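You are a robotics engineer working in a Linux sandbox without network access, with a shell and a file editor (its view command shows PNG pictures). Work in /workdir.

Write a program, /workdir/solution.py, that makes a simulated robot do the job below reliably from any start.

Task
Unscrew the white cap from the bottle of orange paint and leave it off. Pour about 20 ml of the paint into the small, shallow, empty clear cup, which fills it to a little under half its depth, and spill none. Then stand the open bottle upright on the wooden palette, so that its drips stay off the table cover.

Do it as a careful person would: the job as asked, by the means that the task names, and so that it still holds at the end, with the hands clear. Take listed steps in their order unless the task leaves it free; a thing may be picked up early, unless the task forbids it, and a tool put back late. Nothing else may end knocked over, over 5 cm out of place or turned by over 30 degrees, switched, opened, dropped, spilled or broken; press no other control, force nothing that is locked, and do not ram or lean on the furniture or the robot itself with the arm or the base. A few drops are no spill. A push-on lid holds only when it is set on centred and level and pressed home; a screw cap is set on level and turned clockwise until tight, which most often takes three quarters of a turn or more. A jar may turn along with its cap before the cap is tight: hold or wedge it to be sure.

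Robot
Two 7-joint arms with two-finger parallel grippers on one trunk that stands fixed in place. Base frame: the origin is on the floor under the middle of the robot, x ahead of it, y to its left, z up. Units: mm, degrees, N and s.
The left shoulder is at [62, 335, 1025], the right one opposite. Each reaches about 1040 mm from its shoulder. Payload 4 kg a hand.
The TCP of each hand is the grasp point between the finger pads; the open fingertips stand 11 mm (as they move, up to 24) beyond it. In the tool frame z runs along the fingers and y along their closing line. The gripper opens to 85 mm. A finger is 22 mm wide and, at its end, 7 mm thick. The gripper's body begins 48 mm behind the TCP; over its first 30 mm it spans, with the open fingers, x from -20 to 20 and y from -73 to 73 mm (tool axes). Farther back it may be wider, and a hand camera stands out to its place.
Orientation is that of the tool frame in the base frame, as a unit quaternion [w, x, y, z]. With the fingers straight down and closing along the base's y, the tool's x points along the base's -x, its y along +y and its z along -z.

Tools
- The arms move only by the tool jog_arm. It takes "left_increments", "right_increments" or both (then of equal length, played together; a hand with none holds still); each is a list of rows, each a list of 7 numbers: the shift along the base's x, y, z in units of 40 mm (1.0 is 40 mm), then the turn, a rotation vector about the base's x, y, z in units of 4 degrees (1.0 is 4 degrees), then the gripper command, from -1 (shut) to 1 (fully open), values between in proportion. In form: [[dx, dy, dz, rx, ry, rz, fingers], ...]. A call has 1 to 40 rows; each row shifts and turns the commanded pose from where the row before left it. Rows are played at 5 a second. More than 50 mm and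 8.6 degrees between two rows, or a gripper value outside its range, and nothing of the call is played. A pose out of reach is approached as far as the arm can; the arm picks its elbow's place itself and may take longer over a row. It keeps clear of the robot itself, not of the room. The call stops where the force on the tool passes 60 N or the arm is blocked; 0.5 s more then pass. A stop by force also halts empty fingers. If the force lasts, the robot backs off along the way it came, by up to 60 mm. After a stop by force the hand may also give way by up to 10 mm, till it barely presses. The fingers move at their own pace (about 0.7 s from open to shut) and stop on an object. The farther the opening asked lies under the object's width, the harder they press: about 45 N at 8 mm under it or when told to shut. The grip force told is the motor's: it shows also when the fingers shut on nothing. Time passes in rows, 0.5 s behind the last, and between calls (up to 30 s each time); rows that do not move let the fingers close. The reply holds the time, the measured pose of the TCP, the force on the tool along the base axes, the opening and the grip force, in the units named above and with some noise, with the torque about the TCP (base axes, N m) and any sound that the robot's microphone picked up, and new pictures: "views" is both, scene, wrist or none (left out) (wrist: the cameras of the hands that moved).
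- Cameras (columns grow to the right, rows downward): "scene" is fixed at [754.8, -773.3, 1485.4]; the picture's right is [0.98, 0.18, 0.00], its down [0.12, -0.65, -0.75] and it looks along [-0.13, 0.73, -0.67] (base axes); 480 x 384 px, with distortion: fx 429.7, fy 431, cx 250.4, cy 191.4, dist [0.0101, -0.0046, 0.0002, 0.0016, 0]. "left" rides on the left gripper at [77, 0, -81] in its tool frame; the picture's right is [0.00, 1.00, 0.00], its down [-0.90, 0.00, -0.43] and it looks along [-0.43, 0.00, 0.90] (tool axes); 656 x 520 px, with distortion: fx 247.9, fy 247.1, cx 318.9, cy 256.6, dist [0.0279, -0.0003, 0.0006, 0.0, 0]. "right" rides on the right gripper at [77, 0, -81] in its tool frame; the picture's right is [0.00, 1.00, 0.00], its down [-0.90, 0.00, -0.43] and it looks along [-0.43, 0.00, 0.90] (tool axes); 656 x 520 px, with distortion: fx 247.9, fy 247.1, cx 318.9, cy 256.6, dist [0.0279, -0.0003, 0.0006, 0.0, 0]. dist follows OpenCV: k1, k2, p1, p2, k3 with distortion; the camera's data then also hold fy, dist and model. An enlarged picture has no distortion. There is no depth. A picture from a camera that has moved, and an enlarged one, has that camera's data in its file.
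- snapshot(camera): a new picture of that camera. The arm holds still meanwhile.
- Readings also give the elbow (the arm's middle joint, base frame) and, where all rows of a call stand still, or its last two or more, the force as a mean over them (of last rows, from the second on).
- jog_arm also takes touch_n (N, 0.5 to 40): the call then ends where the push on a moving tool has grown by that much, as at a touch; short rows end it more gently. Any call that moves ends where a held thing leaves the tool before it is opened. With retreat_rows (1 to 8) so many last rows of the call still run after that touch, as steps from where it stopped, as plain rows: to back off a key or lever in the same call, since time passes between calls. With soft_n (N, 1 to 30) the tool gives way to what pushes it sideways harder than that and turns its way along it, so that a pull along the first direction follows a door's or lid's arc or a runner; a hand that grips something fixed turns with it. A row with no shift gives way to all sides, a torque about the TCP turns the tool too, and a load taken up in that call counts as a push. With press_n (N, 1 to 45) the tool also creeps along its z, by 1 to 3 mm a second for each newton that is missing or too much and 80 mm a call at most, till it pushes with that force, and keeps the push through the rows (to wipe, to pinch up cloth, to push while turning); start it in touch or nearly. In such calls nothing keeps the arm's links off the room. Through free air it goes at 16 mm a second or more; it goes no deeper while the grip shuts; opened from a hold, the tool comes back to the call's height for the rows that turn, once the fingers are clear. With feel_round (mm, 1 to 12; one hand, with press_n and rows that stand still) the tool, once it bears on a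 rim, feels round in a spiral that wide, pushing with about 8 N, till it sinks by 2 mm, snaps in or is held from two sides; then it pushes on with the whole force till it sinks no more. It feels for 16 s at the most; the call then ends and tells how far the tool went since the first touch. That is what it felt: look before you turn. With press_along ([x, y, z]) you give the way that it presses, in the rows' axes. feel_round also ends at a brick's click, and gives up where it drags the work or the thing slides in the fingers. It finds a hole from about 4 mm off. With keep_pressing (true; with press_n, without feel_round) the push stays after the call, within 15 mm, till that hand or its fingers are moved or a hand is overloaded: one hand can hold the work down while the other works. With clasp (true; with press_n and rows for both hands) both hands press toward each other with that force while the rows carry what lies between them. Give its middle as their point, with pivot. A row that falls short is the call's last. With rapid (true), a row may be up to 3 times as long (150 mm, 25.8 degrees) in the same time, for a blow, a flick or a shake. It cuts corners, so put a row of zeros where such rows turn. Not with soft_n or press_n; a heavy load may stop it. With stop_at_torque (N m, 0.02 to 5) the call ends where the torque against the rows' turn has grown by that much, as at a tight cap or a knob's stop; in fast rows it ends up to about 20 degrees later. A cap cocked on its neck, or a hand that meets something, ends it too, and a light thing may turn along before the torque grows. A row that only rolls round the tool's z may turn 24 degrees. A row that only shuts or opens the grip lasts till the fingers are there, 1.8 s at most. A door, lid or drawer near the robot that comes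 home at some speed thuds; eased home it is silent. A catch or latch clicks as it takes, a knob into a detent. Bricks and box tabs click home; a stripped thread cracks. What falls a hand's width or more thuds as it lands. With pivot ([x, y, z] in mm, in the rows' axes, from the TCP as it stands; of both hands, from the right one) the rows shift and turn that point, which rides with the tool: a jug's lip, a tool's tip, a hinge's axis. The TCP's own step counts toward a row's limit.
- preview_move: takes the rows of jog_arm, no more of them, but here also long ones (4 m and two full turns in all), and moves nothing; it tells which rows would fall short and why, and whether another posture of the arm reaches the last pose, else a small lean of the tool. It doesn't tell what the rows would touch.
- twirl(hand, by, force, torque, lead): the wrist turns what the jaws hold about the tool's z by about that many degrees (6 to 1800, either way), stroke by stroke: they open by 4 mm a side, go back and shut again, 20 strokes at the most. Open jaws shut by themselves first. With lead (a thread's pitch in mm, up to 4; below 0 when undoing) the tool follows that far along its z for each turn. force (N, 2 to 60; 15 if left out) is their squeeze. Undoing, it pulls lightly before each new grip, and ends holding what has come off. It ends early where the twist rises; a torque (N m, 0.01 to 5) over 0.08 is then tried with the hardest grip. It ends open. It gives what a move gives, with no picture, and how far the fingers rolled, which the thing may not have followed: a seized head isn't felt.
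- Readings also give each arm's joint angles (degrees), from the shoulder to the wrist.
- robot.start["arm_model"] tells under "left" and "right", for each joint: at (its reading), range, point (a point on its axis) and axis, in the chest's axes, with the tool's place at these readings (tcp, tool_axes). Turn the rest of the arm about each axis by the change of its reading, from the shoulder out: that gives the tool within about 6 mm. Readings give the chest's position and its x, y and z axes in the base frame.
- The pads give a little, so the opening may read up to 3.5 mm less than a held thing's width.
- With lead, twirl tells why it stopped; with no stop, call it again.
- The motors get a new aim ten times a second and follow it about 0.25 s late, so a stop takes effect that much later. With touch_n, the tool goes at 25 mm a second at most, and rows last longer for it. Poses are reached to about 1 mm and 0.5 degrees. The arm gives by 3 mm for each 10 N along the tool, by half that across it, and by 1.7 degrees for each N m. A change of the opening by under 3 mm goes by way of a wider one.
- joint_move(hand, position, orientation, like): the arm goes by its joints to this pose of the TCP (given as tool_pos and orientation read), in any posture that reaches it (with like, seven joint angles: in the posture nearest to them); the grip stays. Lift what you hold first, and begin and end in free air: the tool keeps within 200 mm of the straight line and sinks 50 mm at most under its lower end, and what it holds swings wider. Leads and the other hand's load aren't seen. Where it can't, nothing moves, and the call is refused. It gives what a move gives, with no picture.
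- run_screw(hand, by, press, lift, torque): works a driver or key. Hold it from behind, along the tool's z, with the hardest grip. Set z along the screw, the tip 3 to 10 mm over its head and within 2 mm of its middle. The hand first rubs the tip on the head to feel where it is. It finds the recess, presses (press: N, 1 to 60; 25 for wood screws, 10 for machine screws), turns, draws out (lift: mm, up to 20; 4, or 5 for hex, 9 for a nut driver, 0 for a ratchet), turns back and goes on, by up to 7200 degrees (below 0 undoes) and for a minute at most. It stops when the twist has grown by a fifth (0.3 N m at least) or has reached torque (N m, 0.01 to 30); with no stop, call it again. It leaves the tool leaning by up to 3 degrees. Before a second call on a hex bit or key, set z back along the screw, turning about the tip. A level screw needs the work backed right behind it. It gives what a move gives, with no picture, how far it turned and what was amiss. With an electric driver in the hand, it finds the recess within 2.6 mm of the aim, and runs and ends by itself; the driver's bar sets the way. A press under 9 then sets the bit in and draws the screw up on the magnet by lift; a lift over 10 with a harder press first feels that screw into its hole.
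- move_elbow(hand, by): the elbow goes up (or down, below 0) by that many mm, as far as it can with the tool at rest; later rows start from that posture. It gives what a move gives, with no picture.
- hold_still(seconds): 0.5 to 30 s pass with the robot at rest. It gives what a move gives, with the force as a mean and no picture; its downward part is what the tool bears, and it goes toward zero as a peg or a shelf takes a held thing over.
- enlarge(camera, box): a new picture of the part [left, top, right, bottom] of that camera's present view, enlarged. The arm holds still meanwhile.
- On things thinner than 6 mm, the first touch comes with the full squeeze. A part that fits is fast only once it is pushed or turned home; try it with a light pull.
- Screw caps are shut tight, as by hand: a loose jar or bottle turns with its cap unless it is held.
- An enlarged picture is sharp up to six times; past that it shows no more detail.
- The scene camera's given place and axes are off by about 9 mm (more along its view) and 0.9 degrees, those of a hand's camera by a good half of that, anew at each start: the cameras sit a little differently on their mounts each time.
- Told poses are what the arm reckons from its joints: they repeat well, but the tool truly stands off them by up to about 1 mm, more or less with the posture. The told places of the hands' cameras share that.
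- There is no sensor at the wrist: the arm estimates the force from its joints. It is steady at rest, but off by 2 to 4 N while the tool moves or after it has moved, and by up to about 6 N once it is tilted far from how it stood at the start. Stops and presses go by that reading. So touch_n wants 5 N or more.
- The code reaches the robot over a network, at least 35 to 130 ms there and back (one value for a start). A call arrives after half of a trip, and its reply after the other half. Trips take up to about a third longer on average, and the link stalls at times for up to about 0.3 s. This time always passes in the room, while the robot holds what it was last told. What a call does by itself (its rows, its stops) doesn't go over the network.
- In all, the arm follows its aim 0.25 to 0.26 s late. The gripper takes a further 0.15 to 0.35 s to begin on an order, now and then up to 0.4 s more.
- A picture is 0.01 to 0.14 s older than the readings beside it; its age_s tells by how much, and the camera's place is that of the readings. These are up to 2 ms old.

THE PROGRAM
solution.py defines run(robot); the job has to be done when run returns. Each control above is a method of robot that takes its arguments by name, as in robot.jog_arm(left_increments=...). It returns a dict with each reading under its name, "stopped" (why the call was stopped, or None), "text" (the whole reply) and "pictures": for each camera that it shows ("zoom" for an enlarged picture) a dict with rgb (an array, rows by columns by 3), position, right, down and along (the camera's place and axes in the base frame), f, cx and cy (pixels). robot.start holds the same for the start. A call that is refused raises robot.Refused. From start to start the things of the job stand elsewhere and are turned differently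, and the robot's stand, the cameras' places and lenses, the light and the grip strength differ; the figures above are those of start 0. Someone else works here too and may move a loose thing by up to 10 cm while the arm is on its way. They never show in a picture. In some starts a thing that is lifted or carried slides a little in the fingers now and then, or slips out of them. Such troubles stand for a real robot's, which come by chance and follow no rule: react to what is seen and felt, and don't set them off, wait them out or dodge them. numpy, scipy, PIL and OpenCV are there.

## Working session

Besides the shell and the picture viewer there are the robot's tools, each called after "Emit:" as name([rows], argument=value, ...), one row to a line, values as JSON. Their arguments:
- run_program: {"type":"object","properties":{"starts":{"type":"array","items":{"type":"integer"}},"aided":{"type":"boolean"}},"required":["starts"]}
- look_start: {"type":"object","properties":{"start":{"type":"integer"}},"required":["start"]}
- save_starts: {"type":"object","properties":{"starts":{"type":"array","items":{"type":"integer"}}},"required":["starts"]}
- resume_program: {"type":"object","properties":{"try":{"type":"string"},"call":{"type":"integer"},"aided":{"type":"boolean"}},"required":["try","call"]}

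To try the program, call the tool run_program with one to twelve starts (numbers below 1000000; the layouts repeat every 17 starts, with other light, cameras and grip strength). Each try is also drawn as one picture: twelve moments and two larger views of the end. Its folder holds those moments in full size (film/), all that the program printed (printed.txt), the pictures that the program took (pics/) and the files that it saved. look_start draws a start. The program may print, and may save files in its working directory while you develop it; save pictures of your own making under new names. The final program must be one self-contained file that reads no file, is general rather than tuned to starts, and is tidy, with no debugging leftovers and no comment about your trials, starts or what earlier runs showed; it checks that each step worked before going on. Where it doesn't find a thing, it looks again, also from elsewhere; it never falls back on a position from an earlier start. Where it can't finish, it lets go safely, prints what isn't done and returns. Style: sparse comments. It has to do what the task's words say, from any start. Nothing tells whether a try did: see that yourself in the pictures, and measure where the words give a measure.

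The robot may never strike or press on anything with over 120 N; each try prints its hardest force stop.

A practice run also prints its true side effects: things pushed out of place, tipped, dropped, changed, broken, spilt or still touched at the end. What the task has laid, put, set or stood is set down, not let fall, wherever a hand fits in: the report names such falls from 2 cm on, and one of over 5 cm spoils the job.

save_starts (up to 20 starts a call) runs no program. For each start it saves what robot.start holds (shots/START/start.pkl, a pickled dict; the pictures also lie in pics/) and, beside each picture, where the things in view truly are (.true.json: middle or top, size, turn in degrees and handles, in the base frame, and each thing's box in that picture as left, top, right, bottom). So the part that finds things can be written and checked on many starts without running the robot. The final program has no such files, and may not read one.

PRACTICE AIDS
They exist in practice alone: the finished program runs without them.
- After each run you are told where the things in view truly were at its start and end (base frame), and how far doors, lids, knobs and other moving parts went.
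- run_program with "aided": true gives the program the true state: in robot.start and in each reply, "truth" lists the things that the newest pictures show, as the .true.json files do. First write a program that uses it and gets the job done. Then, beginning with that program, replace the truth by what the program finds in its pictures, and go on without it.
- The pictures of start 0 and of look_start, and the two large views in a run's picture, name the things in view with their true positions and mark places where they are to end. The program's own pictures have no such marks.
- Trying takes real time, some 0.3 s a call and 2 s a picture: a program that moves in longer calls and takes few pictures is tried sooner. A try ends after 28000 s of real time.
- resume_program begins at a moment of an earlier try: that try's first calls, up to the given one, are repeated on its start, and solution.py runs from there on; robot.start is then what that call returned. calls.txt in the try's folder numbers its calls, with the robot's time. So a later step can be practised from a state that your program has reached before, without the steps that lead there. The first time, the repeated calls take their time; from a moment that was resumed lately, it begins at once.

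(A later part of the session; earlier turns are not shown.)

Emit:
run_program(starts=[2], aided=true)

```text
start 2: the program ran to its end; ended at 9 s after 10 calls; force stops 0; side effects: none; picture: runs/002_start2/film.png
truly, at the start (base frame, mm): paint bottle middle [689.0, -62.0, 829.0], turned 130.0 degrees; portion cup middle [565.0, 138.0, 775.0], turned 127.0 degrees; paint palette middle [806.0, -255.0, 762.0], turned 135.0 degrees; white wine glass middle [627.0, 213.0, 835.0], turned 135.0 degrees; round brush middle [501.0, 326.0, 828.0], turned -45.0 degrees; small rinse cup middle [524.0, 303.0, 790.0], turned 135.0 degrees; bottle cap middle [689.0, -62.0, 892.0], turned 130.0 degrees
truly, at the end (base frame, mm): paint bottle middle [689.0, -62.0, 829.0], turned 130.0 degrees; portion cup middle [565.0, 138.0, 775.0], turned 127.0 degrees; paint palette middle [806.0, -255.0, 762.0], turned 135.0 degrees; bottle cap middle [689.0, -62.0, 892.0], turned 130.0 degrees; white wine glass middle [627.0, 213.0, 835.0], turned 135.0 degrees; round brush middle [501.0, 326.0, 828.0], turned -45.0 degrees; small rinse cup middle [524.0, 303.0, 790.0], turned 135.0 degrees; cup lid middle [758.0, 184.0, 784.0], turned 22.0 degrees
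is in reach': '', 'truth': [{'name': 'paint bottle', 'centre': [689.0, -62.0, 829.0], 'size': [63.0, 63.0, 138.0], 'yaw': 130.0, 'tilt': 0, 'foot_top_z': [760.0, 898.0]}, {'name': 'portion cup', 'centre': [565.0, 138.0, 775.0], 'size': [58.0, 55.0, 29.0], 'yaw': 127.0, 'tilt': 0, 'foot_top_z': [760.0, 789.0]}, {'name': 'paint palette', 'centre': [806.0, -255.0, 762.0], 'size': [300.0, 215.0, 4.0], 'yaw': 135.0, 'tilt': 0, 'foot_top_z': [760.0, 764.0]}, {'name': 'white wine glass', 'centre': [627.0, 213.0, 835.0], 'size': [68.0, 68.0, 150.0], 'yaw': 135.0, 'tilt': 0, 'foot_top_z': [760.0, 910.0]}, {'name': 'round brush', 'centre': [501.0, 326.0, 828.0], 'size': [160.0, 7.0, 6.0], 'yaw': -45.0, 'tilt': 51, 'foot_top_z': [763.0, 892.0]}, {'name': 'small rinse cup', 'centre': [524.0, 303.0, 790.0], 'size': [68.0, 68.0, 61.0], 'yaw': 135.0, 'tilt': 0, 'foot_top_z': [760.0, 821.0]}, {'name': 'bottle cap', 'centre': [689.0, -62.0, 892.0], 'size': [49.0, 49.0, 18.0], 'yaw': 130.0, 'tilt': 0, 'foot_top_z': [883.0, 901.0]}]}
time: 8.2
left_tool_pos: [436.9, 144.4, 1135.9]
left_orientation: [0.001, 0.0, 1.0, 0.0]
left_force: [0.7, -0.7, -1.1]
left_torque: [0.03, 0.07, 0.14]
left_opening: 85.2
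left_grasp_force: 0.0
left_joint angles: [4.9, 17.1, -30.8, 72.2, 8.7, 92.9, 145.9]
left_elbow: [180.1, 325.9, 1428.0]
right_tool_pos: [559.8, -150.1, 1000.2]
right_orientation: [-0.182, 0.756, 0.239, 0.581]
right_force: [-0.5, 1.8, 0.2]
right_torque: [0.08, 0.21, -0.02]
right_opening: 85.2
right_grasp_force: 0.0
right_joint angles: [-23.6, 34.8, -34.0, 140.8, 25.8, -58.2, 13.4]
right_elbow: [275.0, -431.1, 1371.9]
chest position: [0.2, 0.1, 1024.8]
chest axes: [[1.0, 0.0, 0.0], [0.0, 1.0, 0.0], [0.0, 0.0, 1.0]]
taken
taken
taken
time: 9.4
left_tool_pos: [436.9, 144.4, 1135.9]
left_orientation: [0.001, 0.0, 1.0, 0.0]
left_force: [0.8, -0.7, -1.2]
left_mean force: [0.69, -0.71, -1.1]
left_torque: [0.02, 0.11, 0.14]
left_opening: 85.2
left_grasp_force: 0.1
left_joint angles: [4.9, 17.1, -30.8, 72.2, 8.7, 92.9, 145.9]
left_elbow: [180.1, 325.9, 1428.0]
right_tool_pos: [559.8, -150.1, 1000.3]
right_orientation: [-0.182, 0.756, 0.239, 0.581]
right_force: [-0.4, 1.9, 0.2]
right_mean force: [-0.35, 1.99, 0.19]
right_torque: [0.01, 0.25, -0.05]
right_opening: 85.2
right_grasp_force: 0.1
right_joint angles: [-23.6, 34.8, -33.9, 140.8, 25.8, -58.2, 13.4]
right_elbow: [275.0, -431.1, 1371.9]
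chest position: [0.2, 0.1, 1024.8]
chest axes: [[1.0, 0.0, 0.0], [0.0, 1.0, 0.0], [0.0, 0.0, 1.0]]
```

```bash
cd /workdir; ls -R runs/002_start2; cut -c1-900 runs/002_start2/printed.txt | head -30; cat runs/002_start2/calls.txt
```

```text
runs/002_start2:
calls.txt
film
film.png
pics
printed.txt
solution.py

runs/002_start2/film:
00_0s.png
01_0s.png
02_8s.png
03_8s.png
04_8s.png
05_8s.png
06_8s.png
07_8s.png
08_8s.png
09_8s.png
10_9s.png
11_9s.png

runs/002_start2/pics:
000_left.json
000_left.png
000_right.json
000_right.png
000_scene.json
000_scene.png
001_zoom.json
001_zoom.png
002_zoom.json
002_zoom.png
007_right.json
007_right.png
008_scene.json
008_scene.png
009_left.json
009_left.png
011_zoom.json
011_zoom.png
/workdir/runs/002_start2 ['.link', 'solution.py', 'printed.txt', 'pics'] 3.13.15 (main, Aug  5 2026, 12:25:43) [GCC 15.3.0]
['Refused', 'start']
[{'name': 'paint bottle', 'centre': [689.0, -62.0, 829.0], 'size': [63.0, 63.0, 138.0], 'yaw': 130.0, 'tilt': 0, 'foot_top_z': [760.0, 898.0]}, {'name': 'portion cup', 'centre': [565.0, 138.0, 775.0], 'size': [58.0, 55.0, 29.0], 'yaw': 127.0, 'tilt': 0, 'foot_top_z': [760.0, 789.0]}, {'name': 'paint palette', 'centre': [806.0, -255.0, 762.0], 'size': [300.0, 215.0, 4.0], 'yaw': 135.0, 'tilt': 0, 'foot_top_z': [760.0, 764.0]}, {'name': 'white wine glass', 'centre': [627.0, 213.0, 835.0], 'size': [68.0, 68.0, 150.0], 'yaw': 135.0, 'tilt': 0, 'foot_top_z': [760.0, 910.0]}, {'name': 'round brush', 'centre': [501.0, 326.0, 828.0], 'size': [160.0, 7.0, 6.0], 'yaw': -45.0, 'tilt': 51, 'foot_top_z': [763.0, 892.0]}, {'name': 'small rinse cup', 'centre': [524.0, 303.0, 790.0], 'size': [68.0, 68.0, 61.0], 'yaw': 135.0, 'tilt': 0, 'foot_top_z': [760.0, 821.0]}, {'name': 'bottle cap', 'centre': [689
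4.81 times; it has an f, cx and cy of its own {'position': array([1085.6, -690.9, 1463.1]), 'right': array([0.7618, 0.6479, 0.    ]), 'down': array([ 0.4129, -0.4855, -0.7706]), 'along': array([-0.4993,  0.587 , -0.6373]), 'f': 1819.8, 'cx': 45.2, 'cy': 155.4, 'age_s': 0.045, 'rgb': (384, 480, 3)} ['stopped', 'text', '4.81 times; it has an f, cx and cy of its own', 'truth', 'pictures']
6.01 times; it has an f, cx and cy of its own {'position': array([1085.6, -690.9, 1463.1]), 'right': array([0.7618, 0.6479, 0.    ]), 'down': array([ 0.4129, -0.4855, -0.7706]), 'along': array([-0.4993,  0.587 , -0.6373]), 'f': 2275.7, 'cx': -27.6, 'cy': 362.0, 'age_s': 0.049, 'rgb': (384, 480, 3)} ['stopped', 'text', '6.01 times; it has an f, cx and cy of its own', 'truth', 'pictures']
20
{'stopped': None, 'text': 'every row is in reach', 'every row is in reach': '', 'truth': [{'name': 'paint bottle', 'centre': [689.0, -62.0, 829.0], 'size': [63.0, 63.0, 138.0], 'yaw': 130.0, 'tilt': 0, 'foot_top_z': [760.0, 898.0]}, {'name': 'portion cup', 'centre': [565.0, 138.0, 775.0], 'size': [58.0, 55.0, 29.0], 'yaw': 127.0, 'tilt': 0, 'foot_top_z': [760.0, 789.0]}, {'name': 'paint palette', 'centre': [806.0, -255.0, 762.0], 'size': [300.0, 215.0, 4.0], 'yaw': 135.0, 'tilt': 0, 'foot_top_z': [760.0, 764.0]}, {'name': 'white wine glass', 'centre': [627.0, 213.0, 835.0], 'size': [68.0, 68.0, 150.0], 'yaw': 135.0, 'tilt': 0, 'foot_top_z': [760.0, 910.0]}, {'name': 'round brush', 'centre': [501.0, 326.0, 828.0], 'size': [160.0, 7.0, 6.0], 'yaw': -45.0, 'tilt': 51, 'foot_top_z': [763.0, 892.0]}, {'name': 'small rinse cup', 'centre': [524.0, 303.0, 790.0], 'size': [68.0, 68.0, 61.0], 'yaw
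17
{'stopped': None, 'text': 'every row is in reach', 'every row is in reach': '', 'truth': [{'name': 'paint bottle', 'centre': [689.0, -62.0, 829.0], 'size': [63.0, 63.0, 138.0], 'yaw': 130.0, 'tilt': 0, 'foot_top_z': [760.0, 898.0]}, {'name': 'portion cup', 'centre': [565.0, 138.0, 775.0], 'size': [58.0, 55.0, 29.0], 'yaw': 127.0, 'tilt': 0, 'foot_top_z': [760.0, 789.0]}, {'name': 'paint palette', 'centre': [806.0, -255.0, 762.0], 'size': [300.0, 215.0, 4.0], 'yaw': 135.0, 'tilt': 0, 'foot_top_z': [760.0, 764.0]}, {'name': 'white wine glass', 'centre': [627.0, 213.0, 835.0], 'size': [68.0, 68.0, 150.0], 'yaw': 135.0, 'tilt': 0, 'foot_top_z': [760.0, 910.0]}, {'name': 'round brush', 'centre': [501.0, 326.0, 828.0], 'size': [160.0, 7.0, 6.0], 'yaw': -45.0, 'tilt': 51, 'foot_top_z': [763.0, 892.0]}, {'name': 'small rinse cup', 'centre': [524.0, 303.0, 790.0], 'size': [68.0, 68.0, 61.0], 'yaw
time: 8.2
left_tool_pos: [436.9, 144.4, 1135.9]
left_orientation: [0.001, 0.0, 1.0, 0.0]
left_force: [0.7, -0.7, -1.1]
left_torque: [0.03, 0.07, 0.14]
left_opening: 85.2
left_grasp_force: 0.0
left_joint angles: [4.9, 17.1, -30.8, 72.2, 8.7, 92.9, 145.9]
left_elbow: [180.1, 325.9, 1428.0]
right_tool_pos: [559.8, -150.1, 1000.2]
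right_orientation: [-0.182, 0.756, 0.239, 0.581]
right_force: [-0.5, 1.8, 0.2]
right_torque: [0.08, 0.21, -0.02]
right_opening: 85.2
right_grasp_force: 0.0
right_joint angles: [-23.6, 34.8, -34.0, 140.8, 25.8, -58.2, 13.4]
right_elbow: [275.0, -431.1, 1371.9]
chest position: [0.2, 0.1, 1024.8]
chest axes: [[1.0, 0.0, 0.0], [0.0, 1.0, 0.0], [0.0, 0.0, 1.0]]
taken
taken
1 0.1 s enlarge
2 0.1 s enlarge
3 0.2 s preview_move
4 0.2 s preview_move
5 8.2 s joint_move
6 8.3 s snapshot
7 8.3 s snapshot
8 8.3 s snapshot
9 9.4 s hold_still
10 9.5 s enlarge
```

View /workdir/runs/002_start2/film.png

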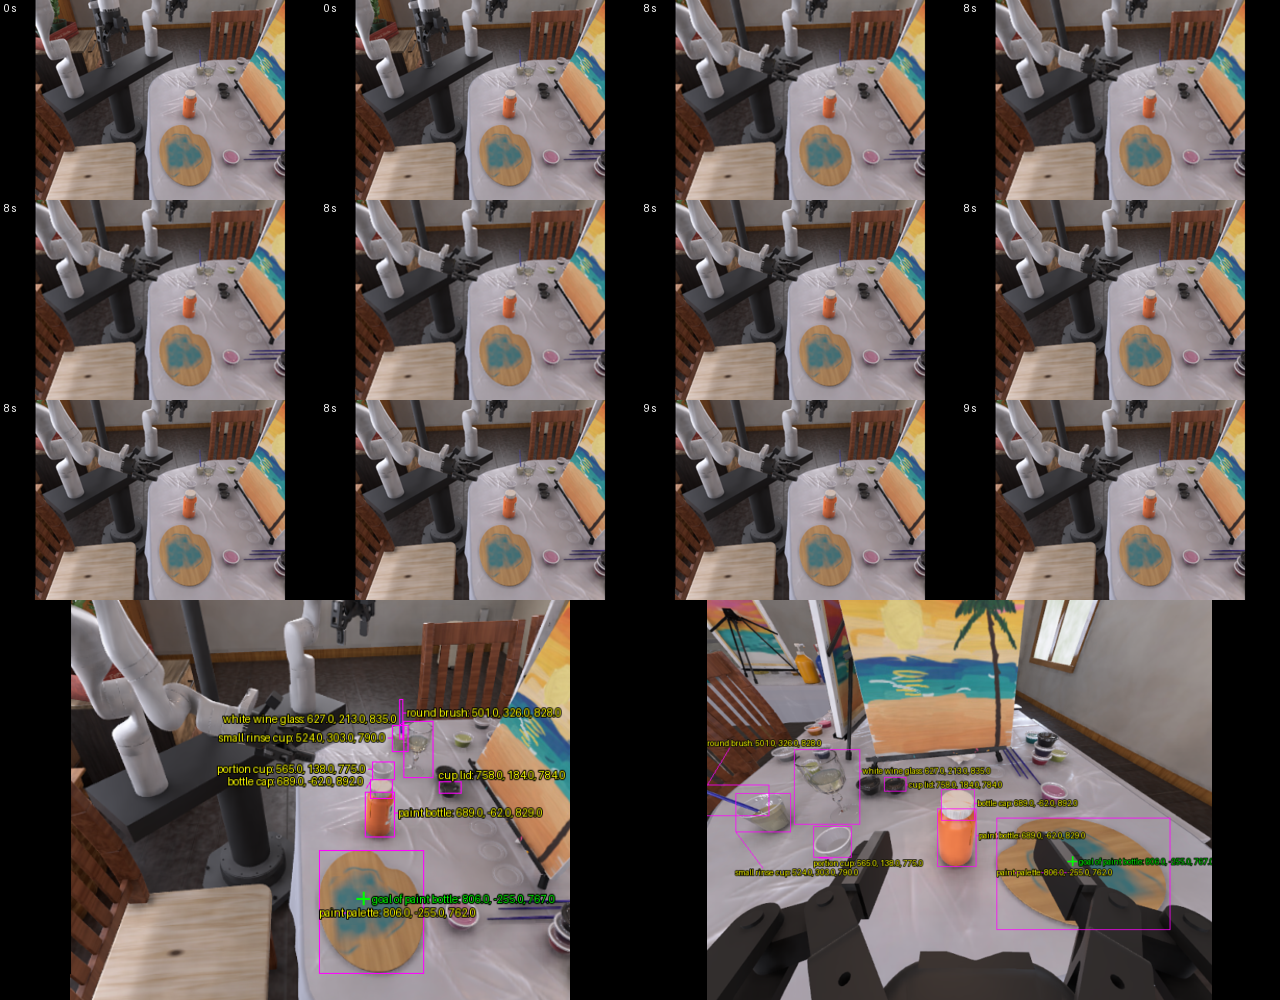

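```bash
cd /workdir; python3 -c "
import cv2,numpy as np
d='runs/002_start2/pics/'
a=np.hstack([cv2.imread(d+f) for f in ['001_zoom.png','002_zoom.png','011_zoom.png']])
b=np.hstack([cv2.imread(d+f) for f in ['007_right.png','009_left.png']])
b=np.pad(b,((0,0),(0,a.shape[1]-b.shape[1]),(0,0)))
cv2.imwrite('m.png',np.vstack([a,b]))"
```

```text
(no output)
```

View /workdir/m.png

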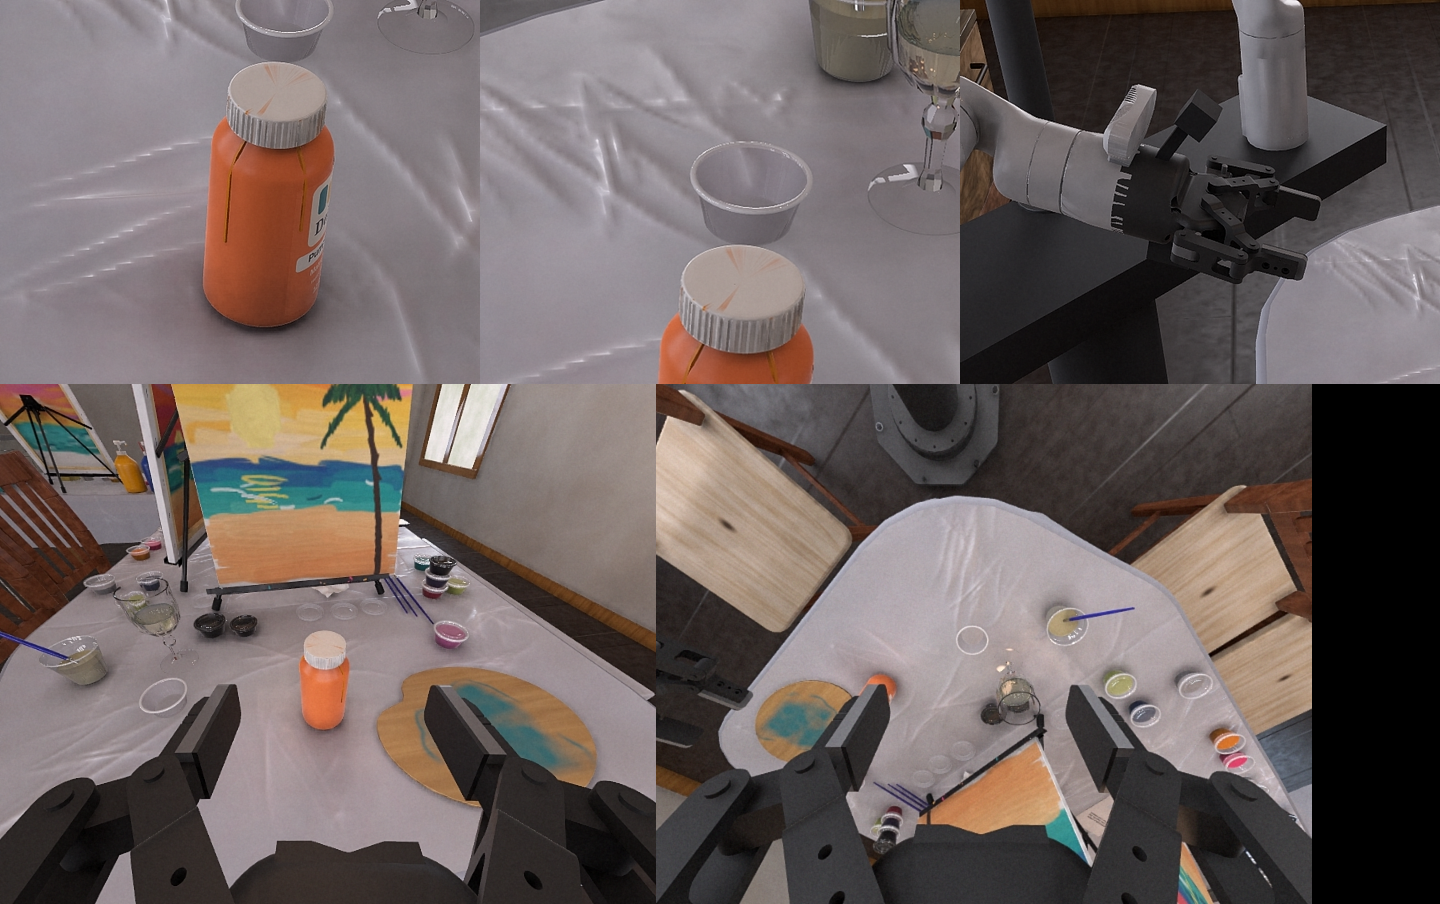

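```bash
cd /workdir; cat > lib.py <<'E'
import numpy as np, os, sys, time
from scipy.spatial.transform import Rotation as Rot

def pose(r, h):
    q = r[h+'_orientation']
    return np.array(r[h+'_tool_pos'], float), Rot.from_quat([q[1], q[2], q[3], q[0]]).as_matrix()

def frame(az, pitch):
    a, p = np.radians([az, pitch])
    z = np.array([np.cos(a)*np.cos(p), np.sin(a)*np.cos(p), -np.sin(p)])
    y = np.array([np.sin(a), -np.cos(a), 0.])
    return np.column_stack([np.cross(y, z), y, z])

def rows(p0, R0, p1, R1, g, step=40, turn=8):
    w = np.degrees(Rot.from_matrix(R1 @ R0.T).as_rotvec())
    d = np.array(p1) - p0
    n = int(max(1, np.ceil(np.linalg.norm(d)/step), np.ceil(np.linalg.norm(w)/turn)))
    return [[float(x) for x in (*(d/n/40), *(w/n/4), g)]]*n

def proj(pic, p):
    d = np.array(p) - pic['position']
    z = d @ pic['along']
    return pic['cx'] + pic['f']*(d @ pic['right'])/z, pic['cy'] + pic['f']*(d @ pic['down'])/z

def brief(r):
    return ' | '.join(l for l in r['text'].split('\n') if not any(k in l for k in ('chest', 'elbow')))

class Bot:
    def __init__(s, robot):
        s.robot = robot
        s.r = robot.hold_still(seconds=0.5)
        s.g = {h: (1 if s.r[h+'_grasp_force'] < 5 else -1) for h in ('left', 'right')}
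    def go(s, h, p=None, R=None, g=None, step=40, turn=8, **kw):
        p0, R0 = pose(s.r, h)
        if g is not None: s.g[h] = g
        rr = rows(p0, R0, p0 if p is None else p, R0 if R is None else R, s.g[h], step, turn)
        for i in range(0, len(rr), 40):
            s.r = s.robot.jog_arm(**{h+'_increments': rr[i:i+40]}, **kw)
        print('go', h, brief(s.r))
        return s.r
    def zoom(s, cam, pt, half):
        pic = s.robot.snapshot(camera=cam)['pictures'][cam]
        u, v = proj(pic, pt)
        w = half*pic['f']/((np.array(pt)-pic['position']) @ pic['along'])
        H, W = pic['rgb'].shape[:2]
        w = max(w, H/12)
        return s.robot.enlarge(camera=cam, box=[int(u-w*W/H), int(v-w), int(u+w*W/H), int(v+w)])
E
cat > solution.py <<'E'
import sys; sys.path.insert(0, '/workdir')
from lib import *

def run(robot):
    T = {t['name']: t for t in robot.start['truth']}
    b = Bot(robot)
    B = np.array(T['paint bottle']['centre']); B[2] = 760+68
    R = frame(45, 10)
    b.go('right', B - 90*R[:, 2] + [0, 0, 130], R)
    b.go('right', B - 90*R[:, 2], R, views='wrist')
    b.go('right', B, R, step=20, views='wrist')
    b.go('right', g=-1, views='wrist')
    r = robot.hold_still(seconds=1); print(brief(r))
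    b.go('right', B + [0, 0, 50], R, step=20)
    r = robot.hold_still(seconds=1); print(brief(r))
    U = np.array([600, -40, 760+68+40.])
    b.go('right', U, R, views='both')
    cap = U + [0, 0, 892-828]
    RL = frame(45+180, 90)
    RL = frame(45+180-30, 90)
    b.go('left', cap + [0, 0, 120], RL, views='both')
    b.go('left', cap + [0, 0, 8], RL, g=0.55, step=20, views='both')
    b.zoom('scene', cap, 120)
    for i in range(3):
        r = robot.twirl(hand='left', by=-360, force=40, lead=-3, torque=2); print(brief(r))
        b.r = r
        b.zoom('scene', cap, 120)
        print([t for t in robot.snapshot(camera='scene')['truth'] if 'bottle' in t['name']])
        if r['left_grasp_force'] > 5: break
E
```

```text
(no output)
```

Emit:
run_program(starts=[2], aided=true)

```text
start 2: the program ran to its end; ended at 24 s after 17 calls; force stops 0; side effects: bottle orange is still touched; picture: runs/003_start2/film.png
truly, at the start (base frame, mm): paint bottle middle [689.0, -62.0, 829.0], turned 130.0 degrees; portion cup middle [565.0, 138.0, 775.0], turned 127.0 degrees; paint palette middle [806.0, -255.0, 762.0], turned 135.0 degrees; white wine glass middle [627.0, 213.0, 835.0], turned 135.0 degrees; round brush middle [501.0, 326.0, 828.0], turned -45.0 degrees; small rinse cup middle [524.0, 303.0, 790.0], turned 135.0 degrees; bottle cap middle [689.0, -62.0, 892.0], turned 130.0 degrees
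truly, at the end (base frame, mm): paint bottle middle [602.0, -40.0, 831.0], turned 125.0 degrees; portion cup middle [565.0, 138.0, 775.0], turned 127.0 degrees; paint palette middle [806.0, -255.0, 762.0], turned 135.0 degrees; bottle cap middle [602.0, -40.0, 894.0], turned 125.0 degrees; white wine glass middle [627.0, 213.0, 835.0], turned 135.0 degrees; cup lid middle [758.0, 184.0, 784.0], turned 22.0 degrees; small cup of black paint middle [758.0, 184.0, 771.0], turned 22.0 degrees; cup lid middle [717.0, 238.0, 789.0], turned 58.0 degrees; cup of black paint middle [717.0, 238.0, 774.0], turned 58.0 degrees; cup lid middle [891.0, 113.0, 761.0], turned 136.0 degrees; small rinse cup middle [524.0, 303.0, 790.0], turned 135.0 degrees; cup lid middle [941.0, 51.0, 761.0], turned 177.0 degrees; round brush middle [501.0, 326.0, 828.0], turned -45.0 degrees; cup lid middle [969.0, -171.0, 791.0], turned 20.0 degrees; cup of mauve paint middle [969.0, -171.0, 775.0], turned 20.0 degrees; table easel middle [956.0, 195.0, 960.0], turned -44.0 degrees
ght_force: [-0.2, 3.4, -3.1] | right_torque: [0.2, 0.08, -0.33] | right_opening: 61.6 | right_grasp_force: 43.1 | right_joint angles: [29.3, 62.1, 21.4, 126.5, -152.2, 94.7, 166.3] | right joints allow a turn about the tool's z of: [360.0, -60.0]
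go left time: 19.3 | left_tool_pos: [599.4, -39.6, 1051.8] | left_orientation: [0.001, -0.13, 0.991, -0.001] | left_force: [2.6, -1.5, -1.9] | left_torque: [0.15, 0.3, 0.1] | left_opening: 85.2 | left_grasp_force: 0.0 | left_joint angles: [33.6, 61.3, -21.2, 4.4, 20.5, 114.4, 129.7] | right_tool_pos: [600.4, -40.3, 868.6] | right_orientation: [-0.245, 0.708, 0.292, 0.594] | right_force: [-1.0, 2.7, -2.2] | right_torque: [-0.08, -0.01, -0.37] | right_opening: 61.6 | right_grasp_force: 43.5 | right_joint angles: [29.2, 62.1, 21.5, 126.4, -152.1, 94.6, 166.3] | left joints allow a turn about the tool's z of: [40.0, -300.0]
go left time: 21.2 | left_tool_pos: [600.6, -40.1, 940.5] | left_orientation: [0.001, -0.13, 0.991, 0.001] | left_force: [1.6, 0.0, -2.0] | left_torque: [-0.09, 0.24, 0.09] | left_opening: 66.5 | left_grasp_force: 0.0 | left_joint angles: [27.7, 56.0, -22.9, 38.9, 19.0, 87.4, 123.1] | right_tool_pos: [600.4, -40.4, 868.6] | right_orientation: [-0.245, 0.708, 0.292, 0.594] | right_force: [-0.5, 3.3, -2.3] | right_torque: [0.08, 0.08, -0.5] | right_opening: 61.6 | right_grasp_force: 42.8 | right_joint angles: [29.2, 62.1, 21.5, 126.4, -152.1, 94.6, 166.3] | left joints allow a turn about the tool's z of: [60.0, -320.0]
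time: 24.3 | left_tool_pos: [600.6, -40.1, 940.2] | left_orientation: [0.001, -0.13, 0.991, 0.001] | left_force: [0.9, -0.4, -2.0] | left_mean force: [0.87, -0.26, -1.87] | left_torque: [-0.03, 0.11, 0.08] | left_opening: 0.0 | left_grasp_force: 35.5 | left_joint angles: [27.7, 56.0, -22.9, 38.9, 19.0, 87.4, 123.1] | right_tool_pos: [600.4, -40.4, 868.6] | right_orientation: [-0.245, 0.708, 0.292, 0.594] | right_force: [-0.4, 3.4, -2.4] | right_mean force: [-0.51, 3.38, -2.3] | right_torque: [0.06, 0.02, -0.37] | right_opening: 61.6 | right_grasp_force: 43.3 | right_joint angles: [29.2, 62.1, 21.5, 126.4, -152.1, 94.6, 166.3] | fingers rolled: 0.0 | strokes: 0 | stopped: the jaws are shut, and hold nothing
[{'name': 'paint bottle', 'centre': [602.0, -40.0, 831.0], 'size': [63.0, 63.0, 138.0], 'yaw': 125.0, 'tilt': 0, 'foot_top_z': [761.0, 900.0]}, {'name': 'bottle cap', 'centre': [602.0, -40.0, 894.0], 'size': [49.0, 49.0, 18.0], 'yaw': 125.0, 'tilt': 0, 'foot_top_z': [885.0, 903.0]}]
```

```bash
cd /workdir; cat runs/003_start2/printed.txt | sed 's/left_[a-z_ ]*: [^|]*| //g' | head -12; ls runs/003_start2/pics
```

```text
go right time: 6.0 | right_tool_pos: [626.6, -125.1, 974.2] | right_orientation: [-0.247, 0.706, 0.296, 0.594] | right_force: [-1.2, 1.7, 1.2] | right_torque: [-0.06, 0.05, -0.33] | right_opening: 85.2 | right_grasp_force: 0.0 | right_joint angles: [-8.9, 43.3, -9.4, 124.8, -130.6, 67.2, 175.1] | right joints allow a turn about the tool's z of: [360.0, -50.0]
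go right time: 7.4 | right_tool_pos: [626.2, -125.4, 842.7] | right_orientation: [-0.244, 0.708, 0.293, 0.594] | right_force: [-0.4, 2.4, 1.4] | right_torque: [-0.05, 0.22, -0.16] | right_opening: 85.2 | right_grasp_force: 0.0 | right_joint angles: [7.9, 64.5, 12.6, 121.5, -136.7, 91.7, 175.5] | right joints allow a turn about the tool's z of: [360.0, -40.0]
go right time: 8.9 | right_tool_pos: [689.5, -60.9, 828.4] | right_orientation: [-0.248, 0.709, 0.29, 0.593] | right_force: [-0.4, 0.9, 0.7] | right_torque: [0.1, 0.19, -0.09] | right_opening: 85.2 | right_grasp_force: 0.0 | right_joint angles: [18.9, 67.1, 16.2, 108.4, -146.0, 83.7, 164.2] | right joints allow a turn about the tool's z of: [360.0, -60.0]
go right time: 10.8 | right_tool_pos: [689.1, -61.0, 828.8] | right_orientation: [-0.247, 0.709, 0.291, 0.593] | right_force: [0.1, 1.5, 0.5] | right_mean force: [0.0, 1.52, 0.5] | right_torque: [0.18, 0.13, -0.06] | right_opening: 61.6 | right_grasp_force: 43.5 | right_joint angles: [18.8, 67.1, 16.2, 108.5, -145.9, 83.8, 164.2] | right joints allow a turn about the tool's z of: [360.0, -60.0]
time: 12.4 | right_tool_pos: [689.1, -61.0, 828.8] | right_orientation: [-0.247, 0.709, 0.291, 0.593] | right_force: [0.0, 1.6, 0.5] | right_mean force: [0.06, 1.52, 0.5] | right_torque: [0.16, 0.15, -0.07] | right_opening: 61.6 | right_grasp_force: 43.7 | right_joint angles: [18.8, 67.1, 16.2, 108.5, -145.9, 83.8, 164.2]
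go right time: 14.2 | right_tool_pos: [689.3, -61.8, 877.3] | right_orientation: [-0.246, 0.708, 0.293, 0.594] | right_force: [-0.9, 1.8, -3.7] | right_torque: [0.16, 0.08, -0.3] | right_opening: 61.6 | right_grasp_force: 43.7 | right_joint angles: [19.5, 60.3, 17.5, 111.2, -144.0, 80.8, 161.9] | right joints allow a turn about the tool's z of: [360.0, -70.0]
time: 15.7 | right_tool_pos: [689.3, -61.8, 877.3] | right_orientation: [-0.246, 0.708, 0.293, 0.594] | right_force: [-1.0, 1.9, -3.6] | right_mean force: [-0.87, 1.8, -3.68] | right_torque: [0.18, 0.09, -0.3] | right_opening: 61.6 | right_grasp_force: 43.1 | right_joint angles: [19.5, 60.3, 17.5, 111.2, -144.0, 80.8, 161.9]
go right time: 16.9 | right_tool_pos: [599.9, -39.9, 868.7] | right_orientation: [-0.245, 0.708, 0.292, 0.594] | right_force: [-0.2, 3.4, -3.1] | right_torque: [0.2, 0.08, -0.33] | right_opening: 61.6 | right_grasp_force: 43.1 | right_joint angles: [29.3, 62.1, 21.4, 126.5, -152.2, 94.7, 166.3] | right joints allow a turn about the tool's z of: [360.0, -60.0]
go left time: 19.3 | right_tool_pos: [600.4, -40.3, 868.6] | right_orientation: [-0.245, 0.708, 0.292, 0.594] | right_force: [-1.0, 2.7, -2.2] | right_torque: [-0.08, -0.01, -0.37] | right_opening: 61.6 | right_grasp_force: 43.5 | right_joint angles: [29.2, 62.1, 21.5, 126.4, -152.1, 94.6, 166.3] | left joints allow a turn about the tool's z of: [40.0, -300.0]
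go left time: 21.2 | right_tool_pos: [600.4, -40.4, 868.6] | right_orientation: [-0.245, 0.708, 0.292, 0.594] | right_force: [-0.5, 3.3, -2.3] | right_torque: [0.08, 0.08, -0.5] | right_opening: 61.6 | right_grasp_force: 42.8 | right_joint angles: [29.2, 62.1, 21.5, 126.4, -152.1, 94.6, 166.3] | left joints allow a turn about the tool's z of: [60.0, -320.0]
time: 24.3 | right_tool_pos: [600.4, -40.4, 868.6] | right_orientation: [-0.245, 0.708, 0.292, 0.594] | right_force: [-0.4, 3.4, -2.4] | right_mean force: [-0.51, 3.38, -2.3] | right_torque: [0.06, 0.02, -0.37] | right_opening: 61.6 | right_grasp_force: 43.3 | right_joint angles: [29.2, 62.1, 21.5, 126.4, -152.1, 94.6, 166.3] | fingers rolled: 0.0 | strokes: 0 | stopped: the jaws are shut, and hold nothing
[{'name': 'paint bottle', 'centre': [602.0, -40.0, 831.0], 'size': [63.0, 63.0, 138.0], 'yaw': 125.0, 'tilt': 0, 'foot_top_z': [761.0, 900.0]}, {'name': 'bottle cap', 'centre': [602.0, -40.0, 894.0], 'size': [49.0, 49.0, 18.0], 'yaw': 125.0, 'tilt': 0, 'foot_top_z': [885.0, 903.0]}]
000_left.json
000_left.png
000_right.json
000_right.png
000_scene.json
000_scene.png
004_right.json
004_right.png
005_right.json
005_right.png
006_right.json
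006_right.png
011_right.json
011_right.png
011_scene.json
011_scene.png
012_left.json
012_left.png
012_scene.json
012_scene.png
013_left.json
013_left.png
013_scene.json
013_scene.png
014_scene.json
014_scene.png
015_zoom.json
015_zoom.png
017_scene.json
017_scene.png
018_zoom.json
018_zoom.png
019_scene.json
019_scene.png
```

View /workdir/runs/003_start2/film.png

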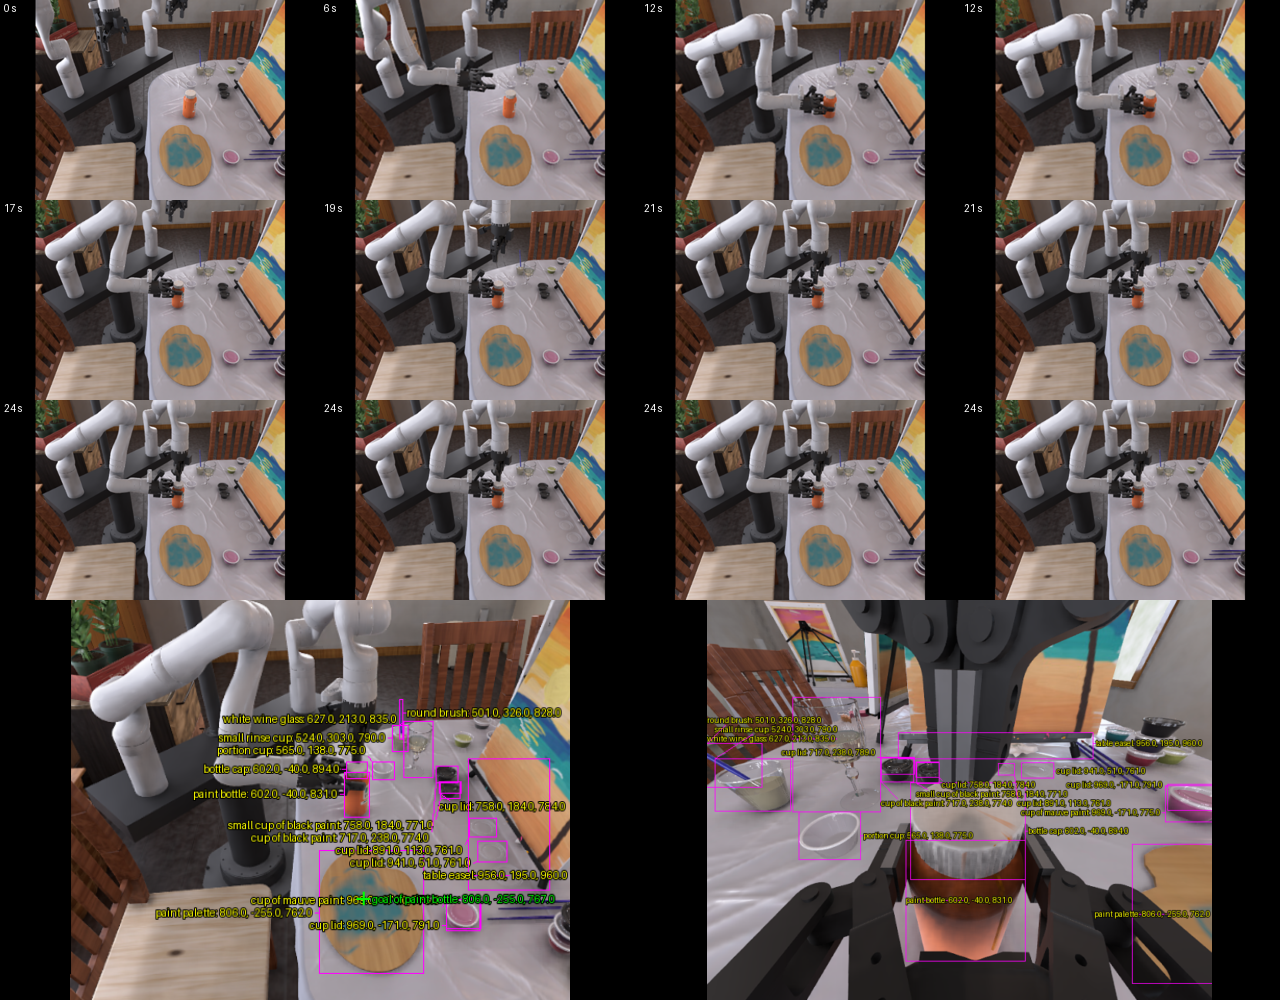

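```bash
cd /workdir; cat > mont.py <<'E'
import cv2,numpy as np,sys,glob,os
def mont(files,out='m.png',cols=3,h=400):
    ims=[]
    for f in files:
        m=cv2.imread(f); s=h/m.shape[0]
        m=cv2.resize(m,(int(round(h*1.26)),h),interpolation=cv2.INTER_AREA if s<1 else cv2.INTER_CUBIC)
        cv2.putText(m,'/'.join(f.split('/')[-3::2])[:-4],(4,16),0,0.5,(0,255,0),1); ims.append(m)
    while len(ims)%cols: ims.append(np.zeros_like(ims[0]))
    cv2.imwrite(out,np.vstack([np.hstack(ims[i:i+cols]) for i in range(0,len(ims),cols)]))
if __name__=='__main__':
    cols=int(sys.argv[1]); mont(sys.argv[2:],cols=cols,h=min(520,int(1500/cols/1.26)))
E
d=runs/003_start2/pics; python3 mont.py 3 $d/005_right.png $d/006_right.png $d/011_right.png $d/012_left.png $d/013_left.png $d/015_zoom.png
```

```text
(no output)
```

View /workdir/m.png

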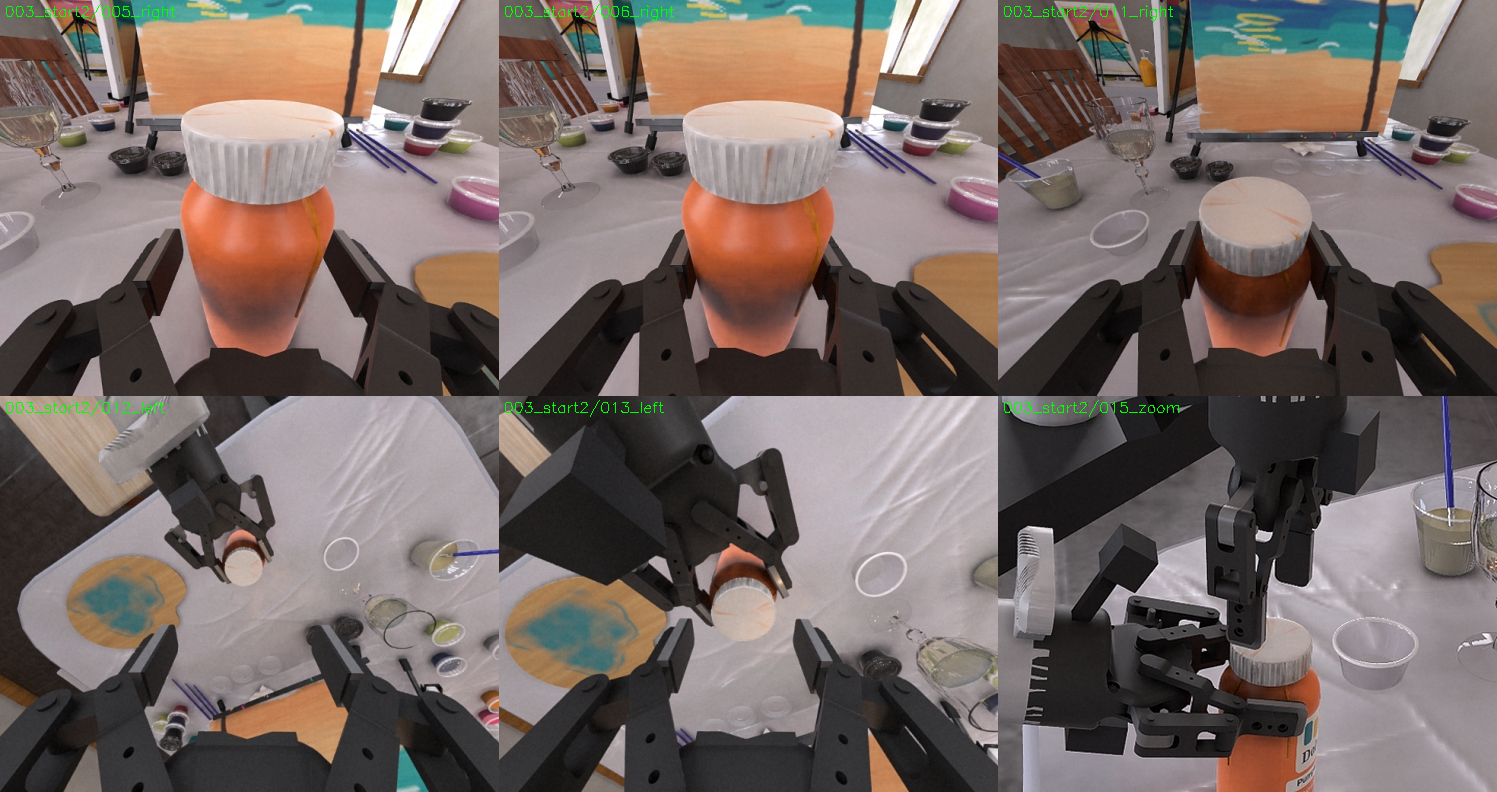

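```bash
cd /workdir; cat >> lib.py <<'E'

def tb(r, h='right'):
    out = []
    for t in r.get('truth', []):
        if 'bottle' in t['name']: out.append((t['name'][-3:], t['centre'], t['yaw'], t['tilt']))
    return f"t={r.get('time')} {h} {r.get(h+'_tool_pos')} F={r.get(h+'_force')} op={r.get(h+'_opening')} gf={r.get(h+'_grasp_force')} {out} {r['stopped']}"
E
sed -i "s/print('go', h, brief(s.r))/print('go', tb(s.r, h))/" lib.py
cat > solution.py <<'E'
import sys; sys.path.insert(0, '/workdir')
from lib import *

def run(robot):
    T = {t['name']: t for t in robot.start['truth']}
    b = Bot(robot)
    B = np.array(T['paint bottle']['centre']); B[2] = 760+68
    R = frame(40, 10)
    b.go('right', B - 90*R[:, 2] + [0, 0, 130], R)
    b.go('right', B - 90*R[:, 2], R)
    b.go('right', B, R, step=20)
    b.go('right', g=-1)
    for i in range(5):
        b.go('right', B + [0, 0, 10*(i+1)], R, step=20)
    U = np.array([600, -40, 760+68+50.])
    for i in range(1, 5):
        b.go('right', B + [0, 0, 50] + (U-B-[0, 0, 50])*i/4, R)
    for i in range(3):
        print(tb(robot.hold_still(seconds=3)))
    for i in range(6):
        b.go('right', U + [0, -60*(i%2), 0], R)
    b.go('right', U + [0, 0, 100], R)
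    for i in range(6):
        b.go('right', U + [0, -60*(i%2), 100], R)
E
```

```text
(no output)
```

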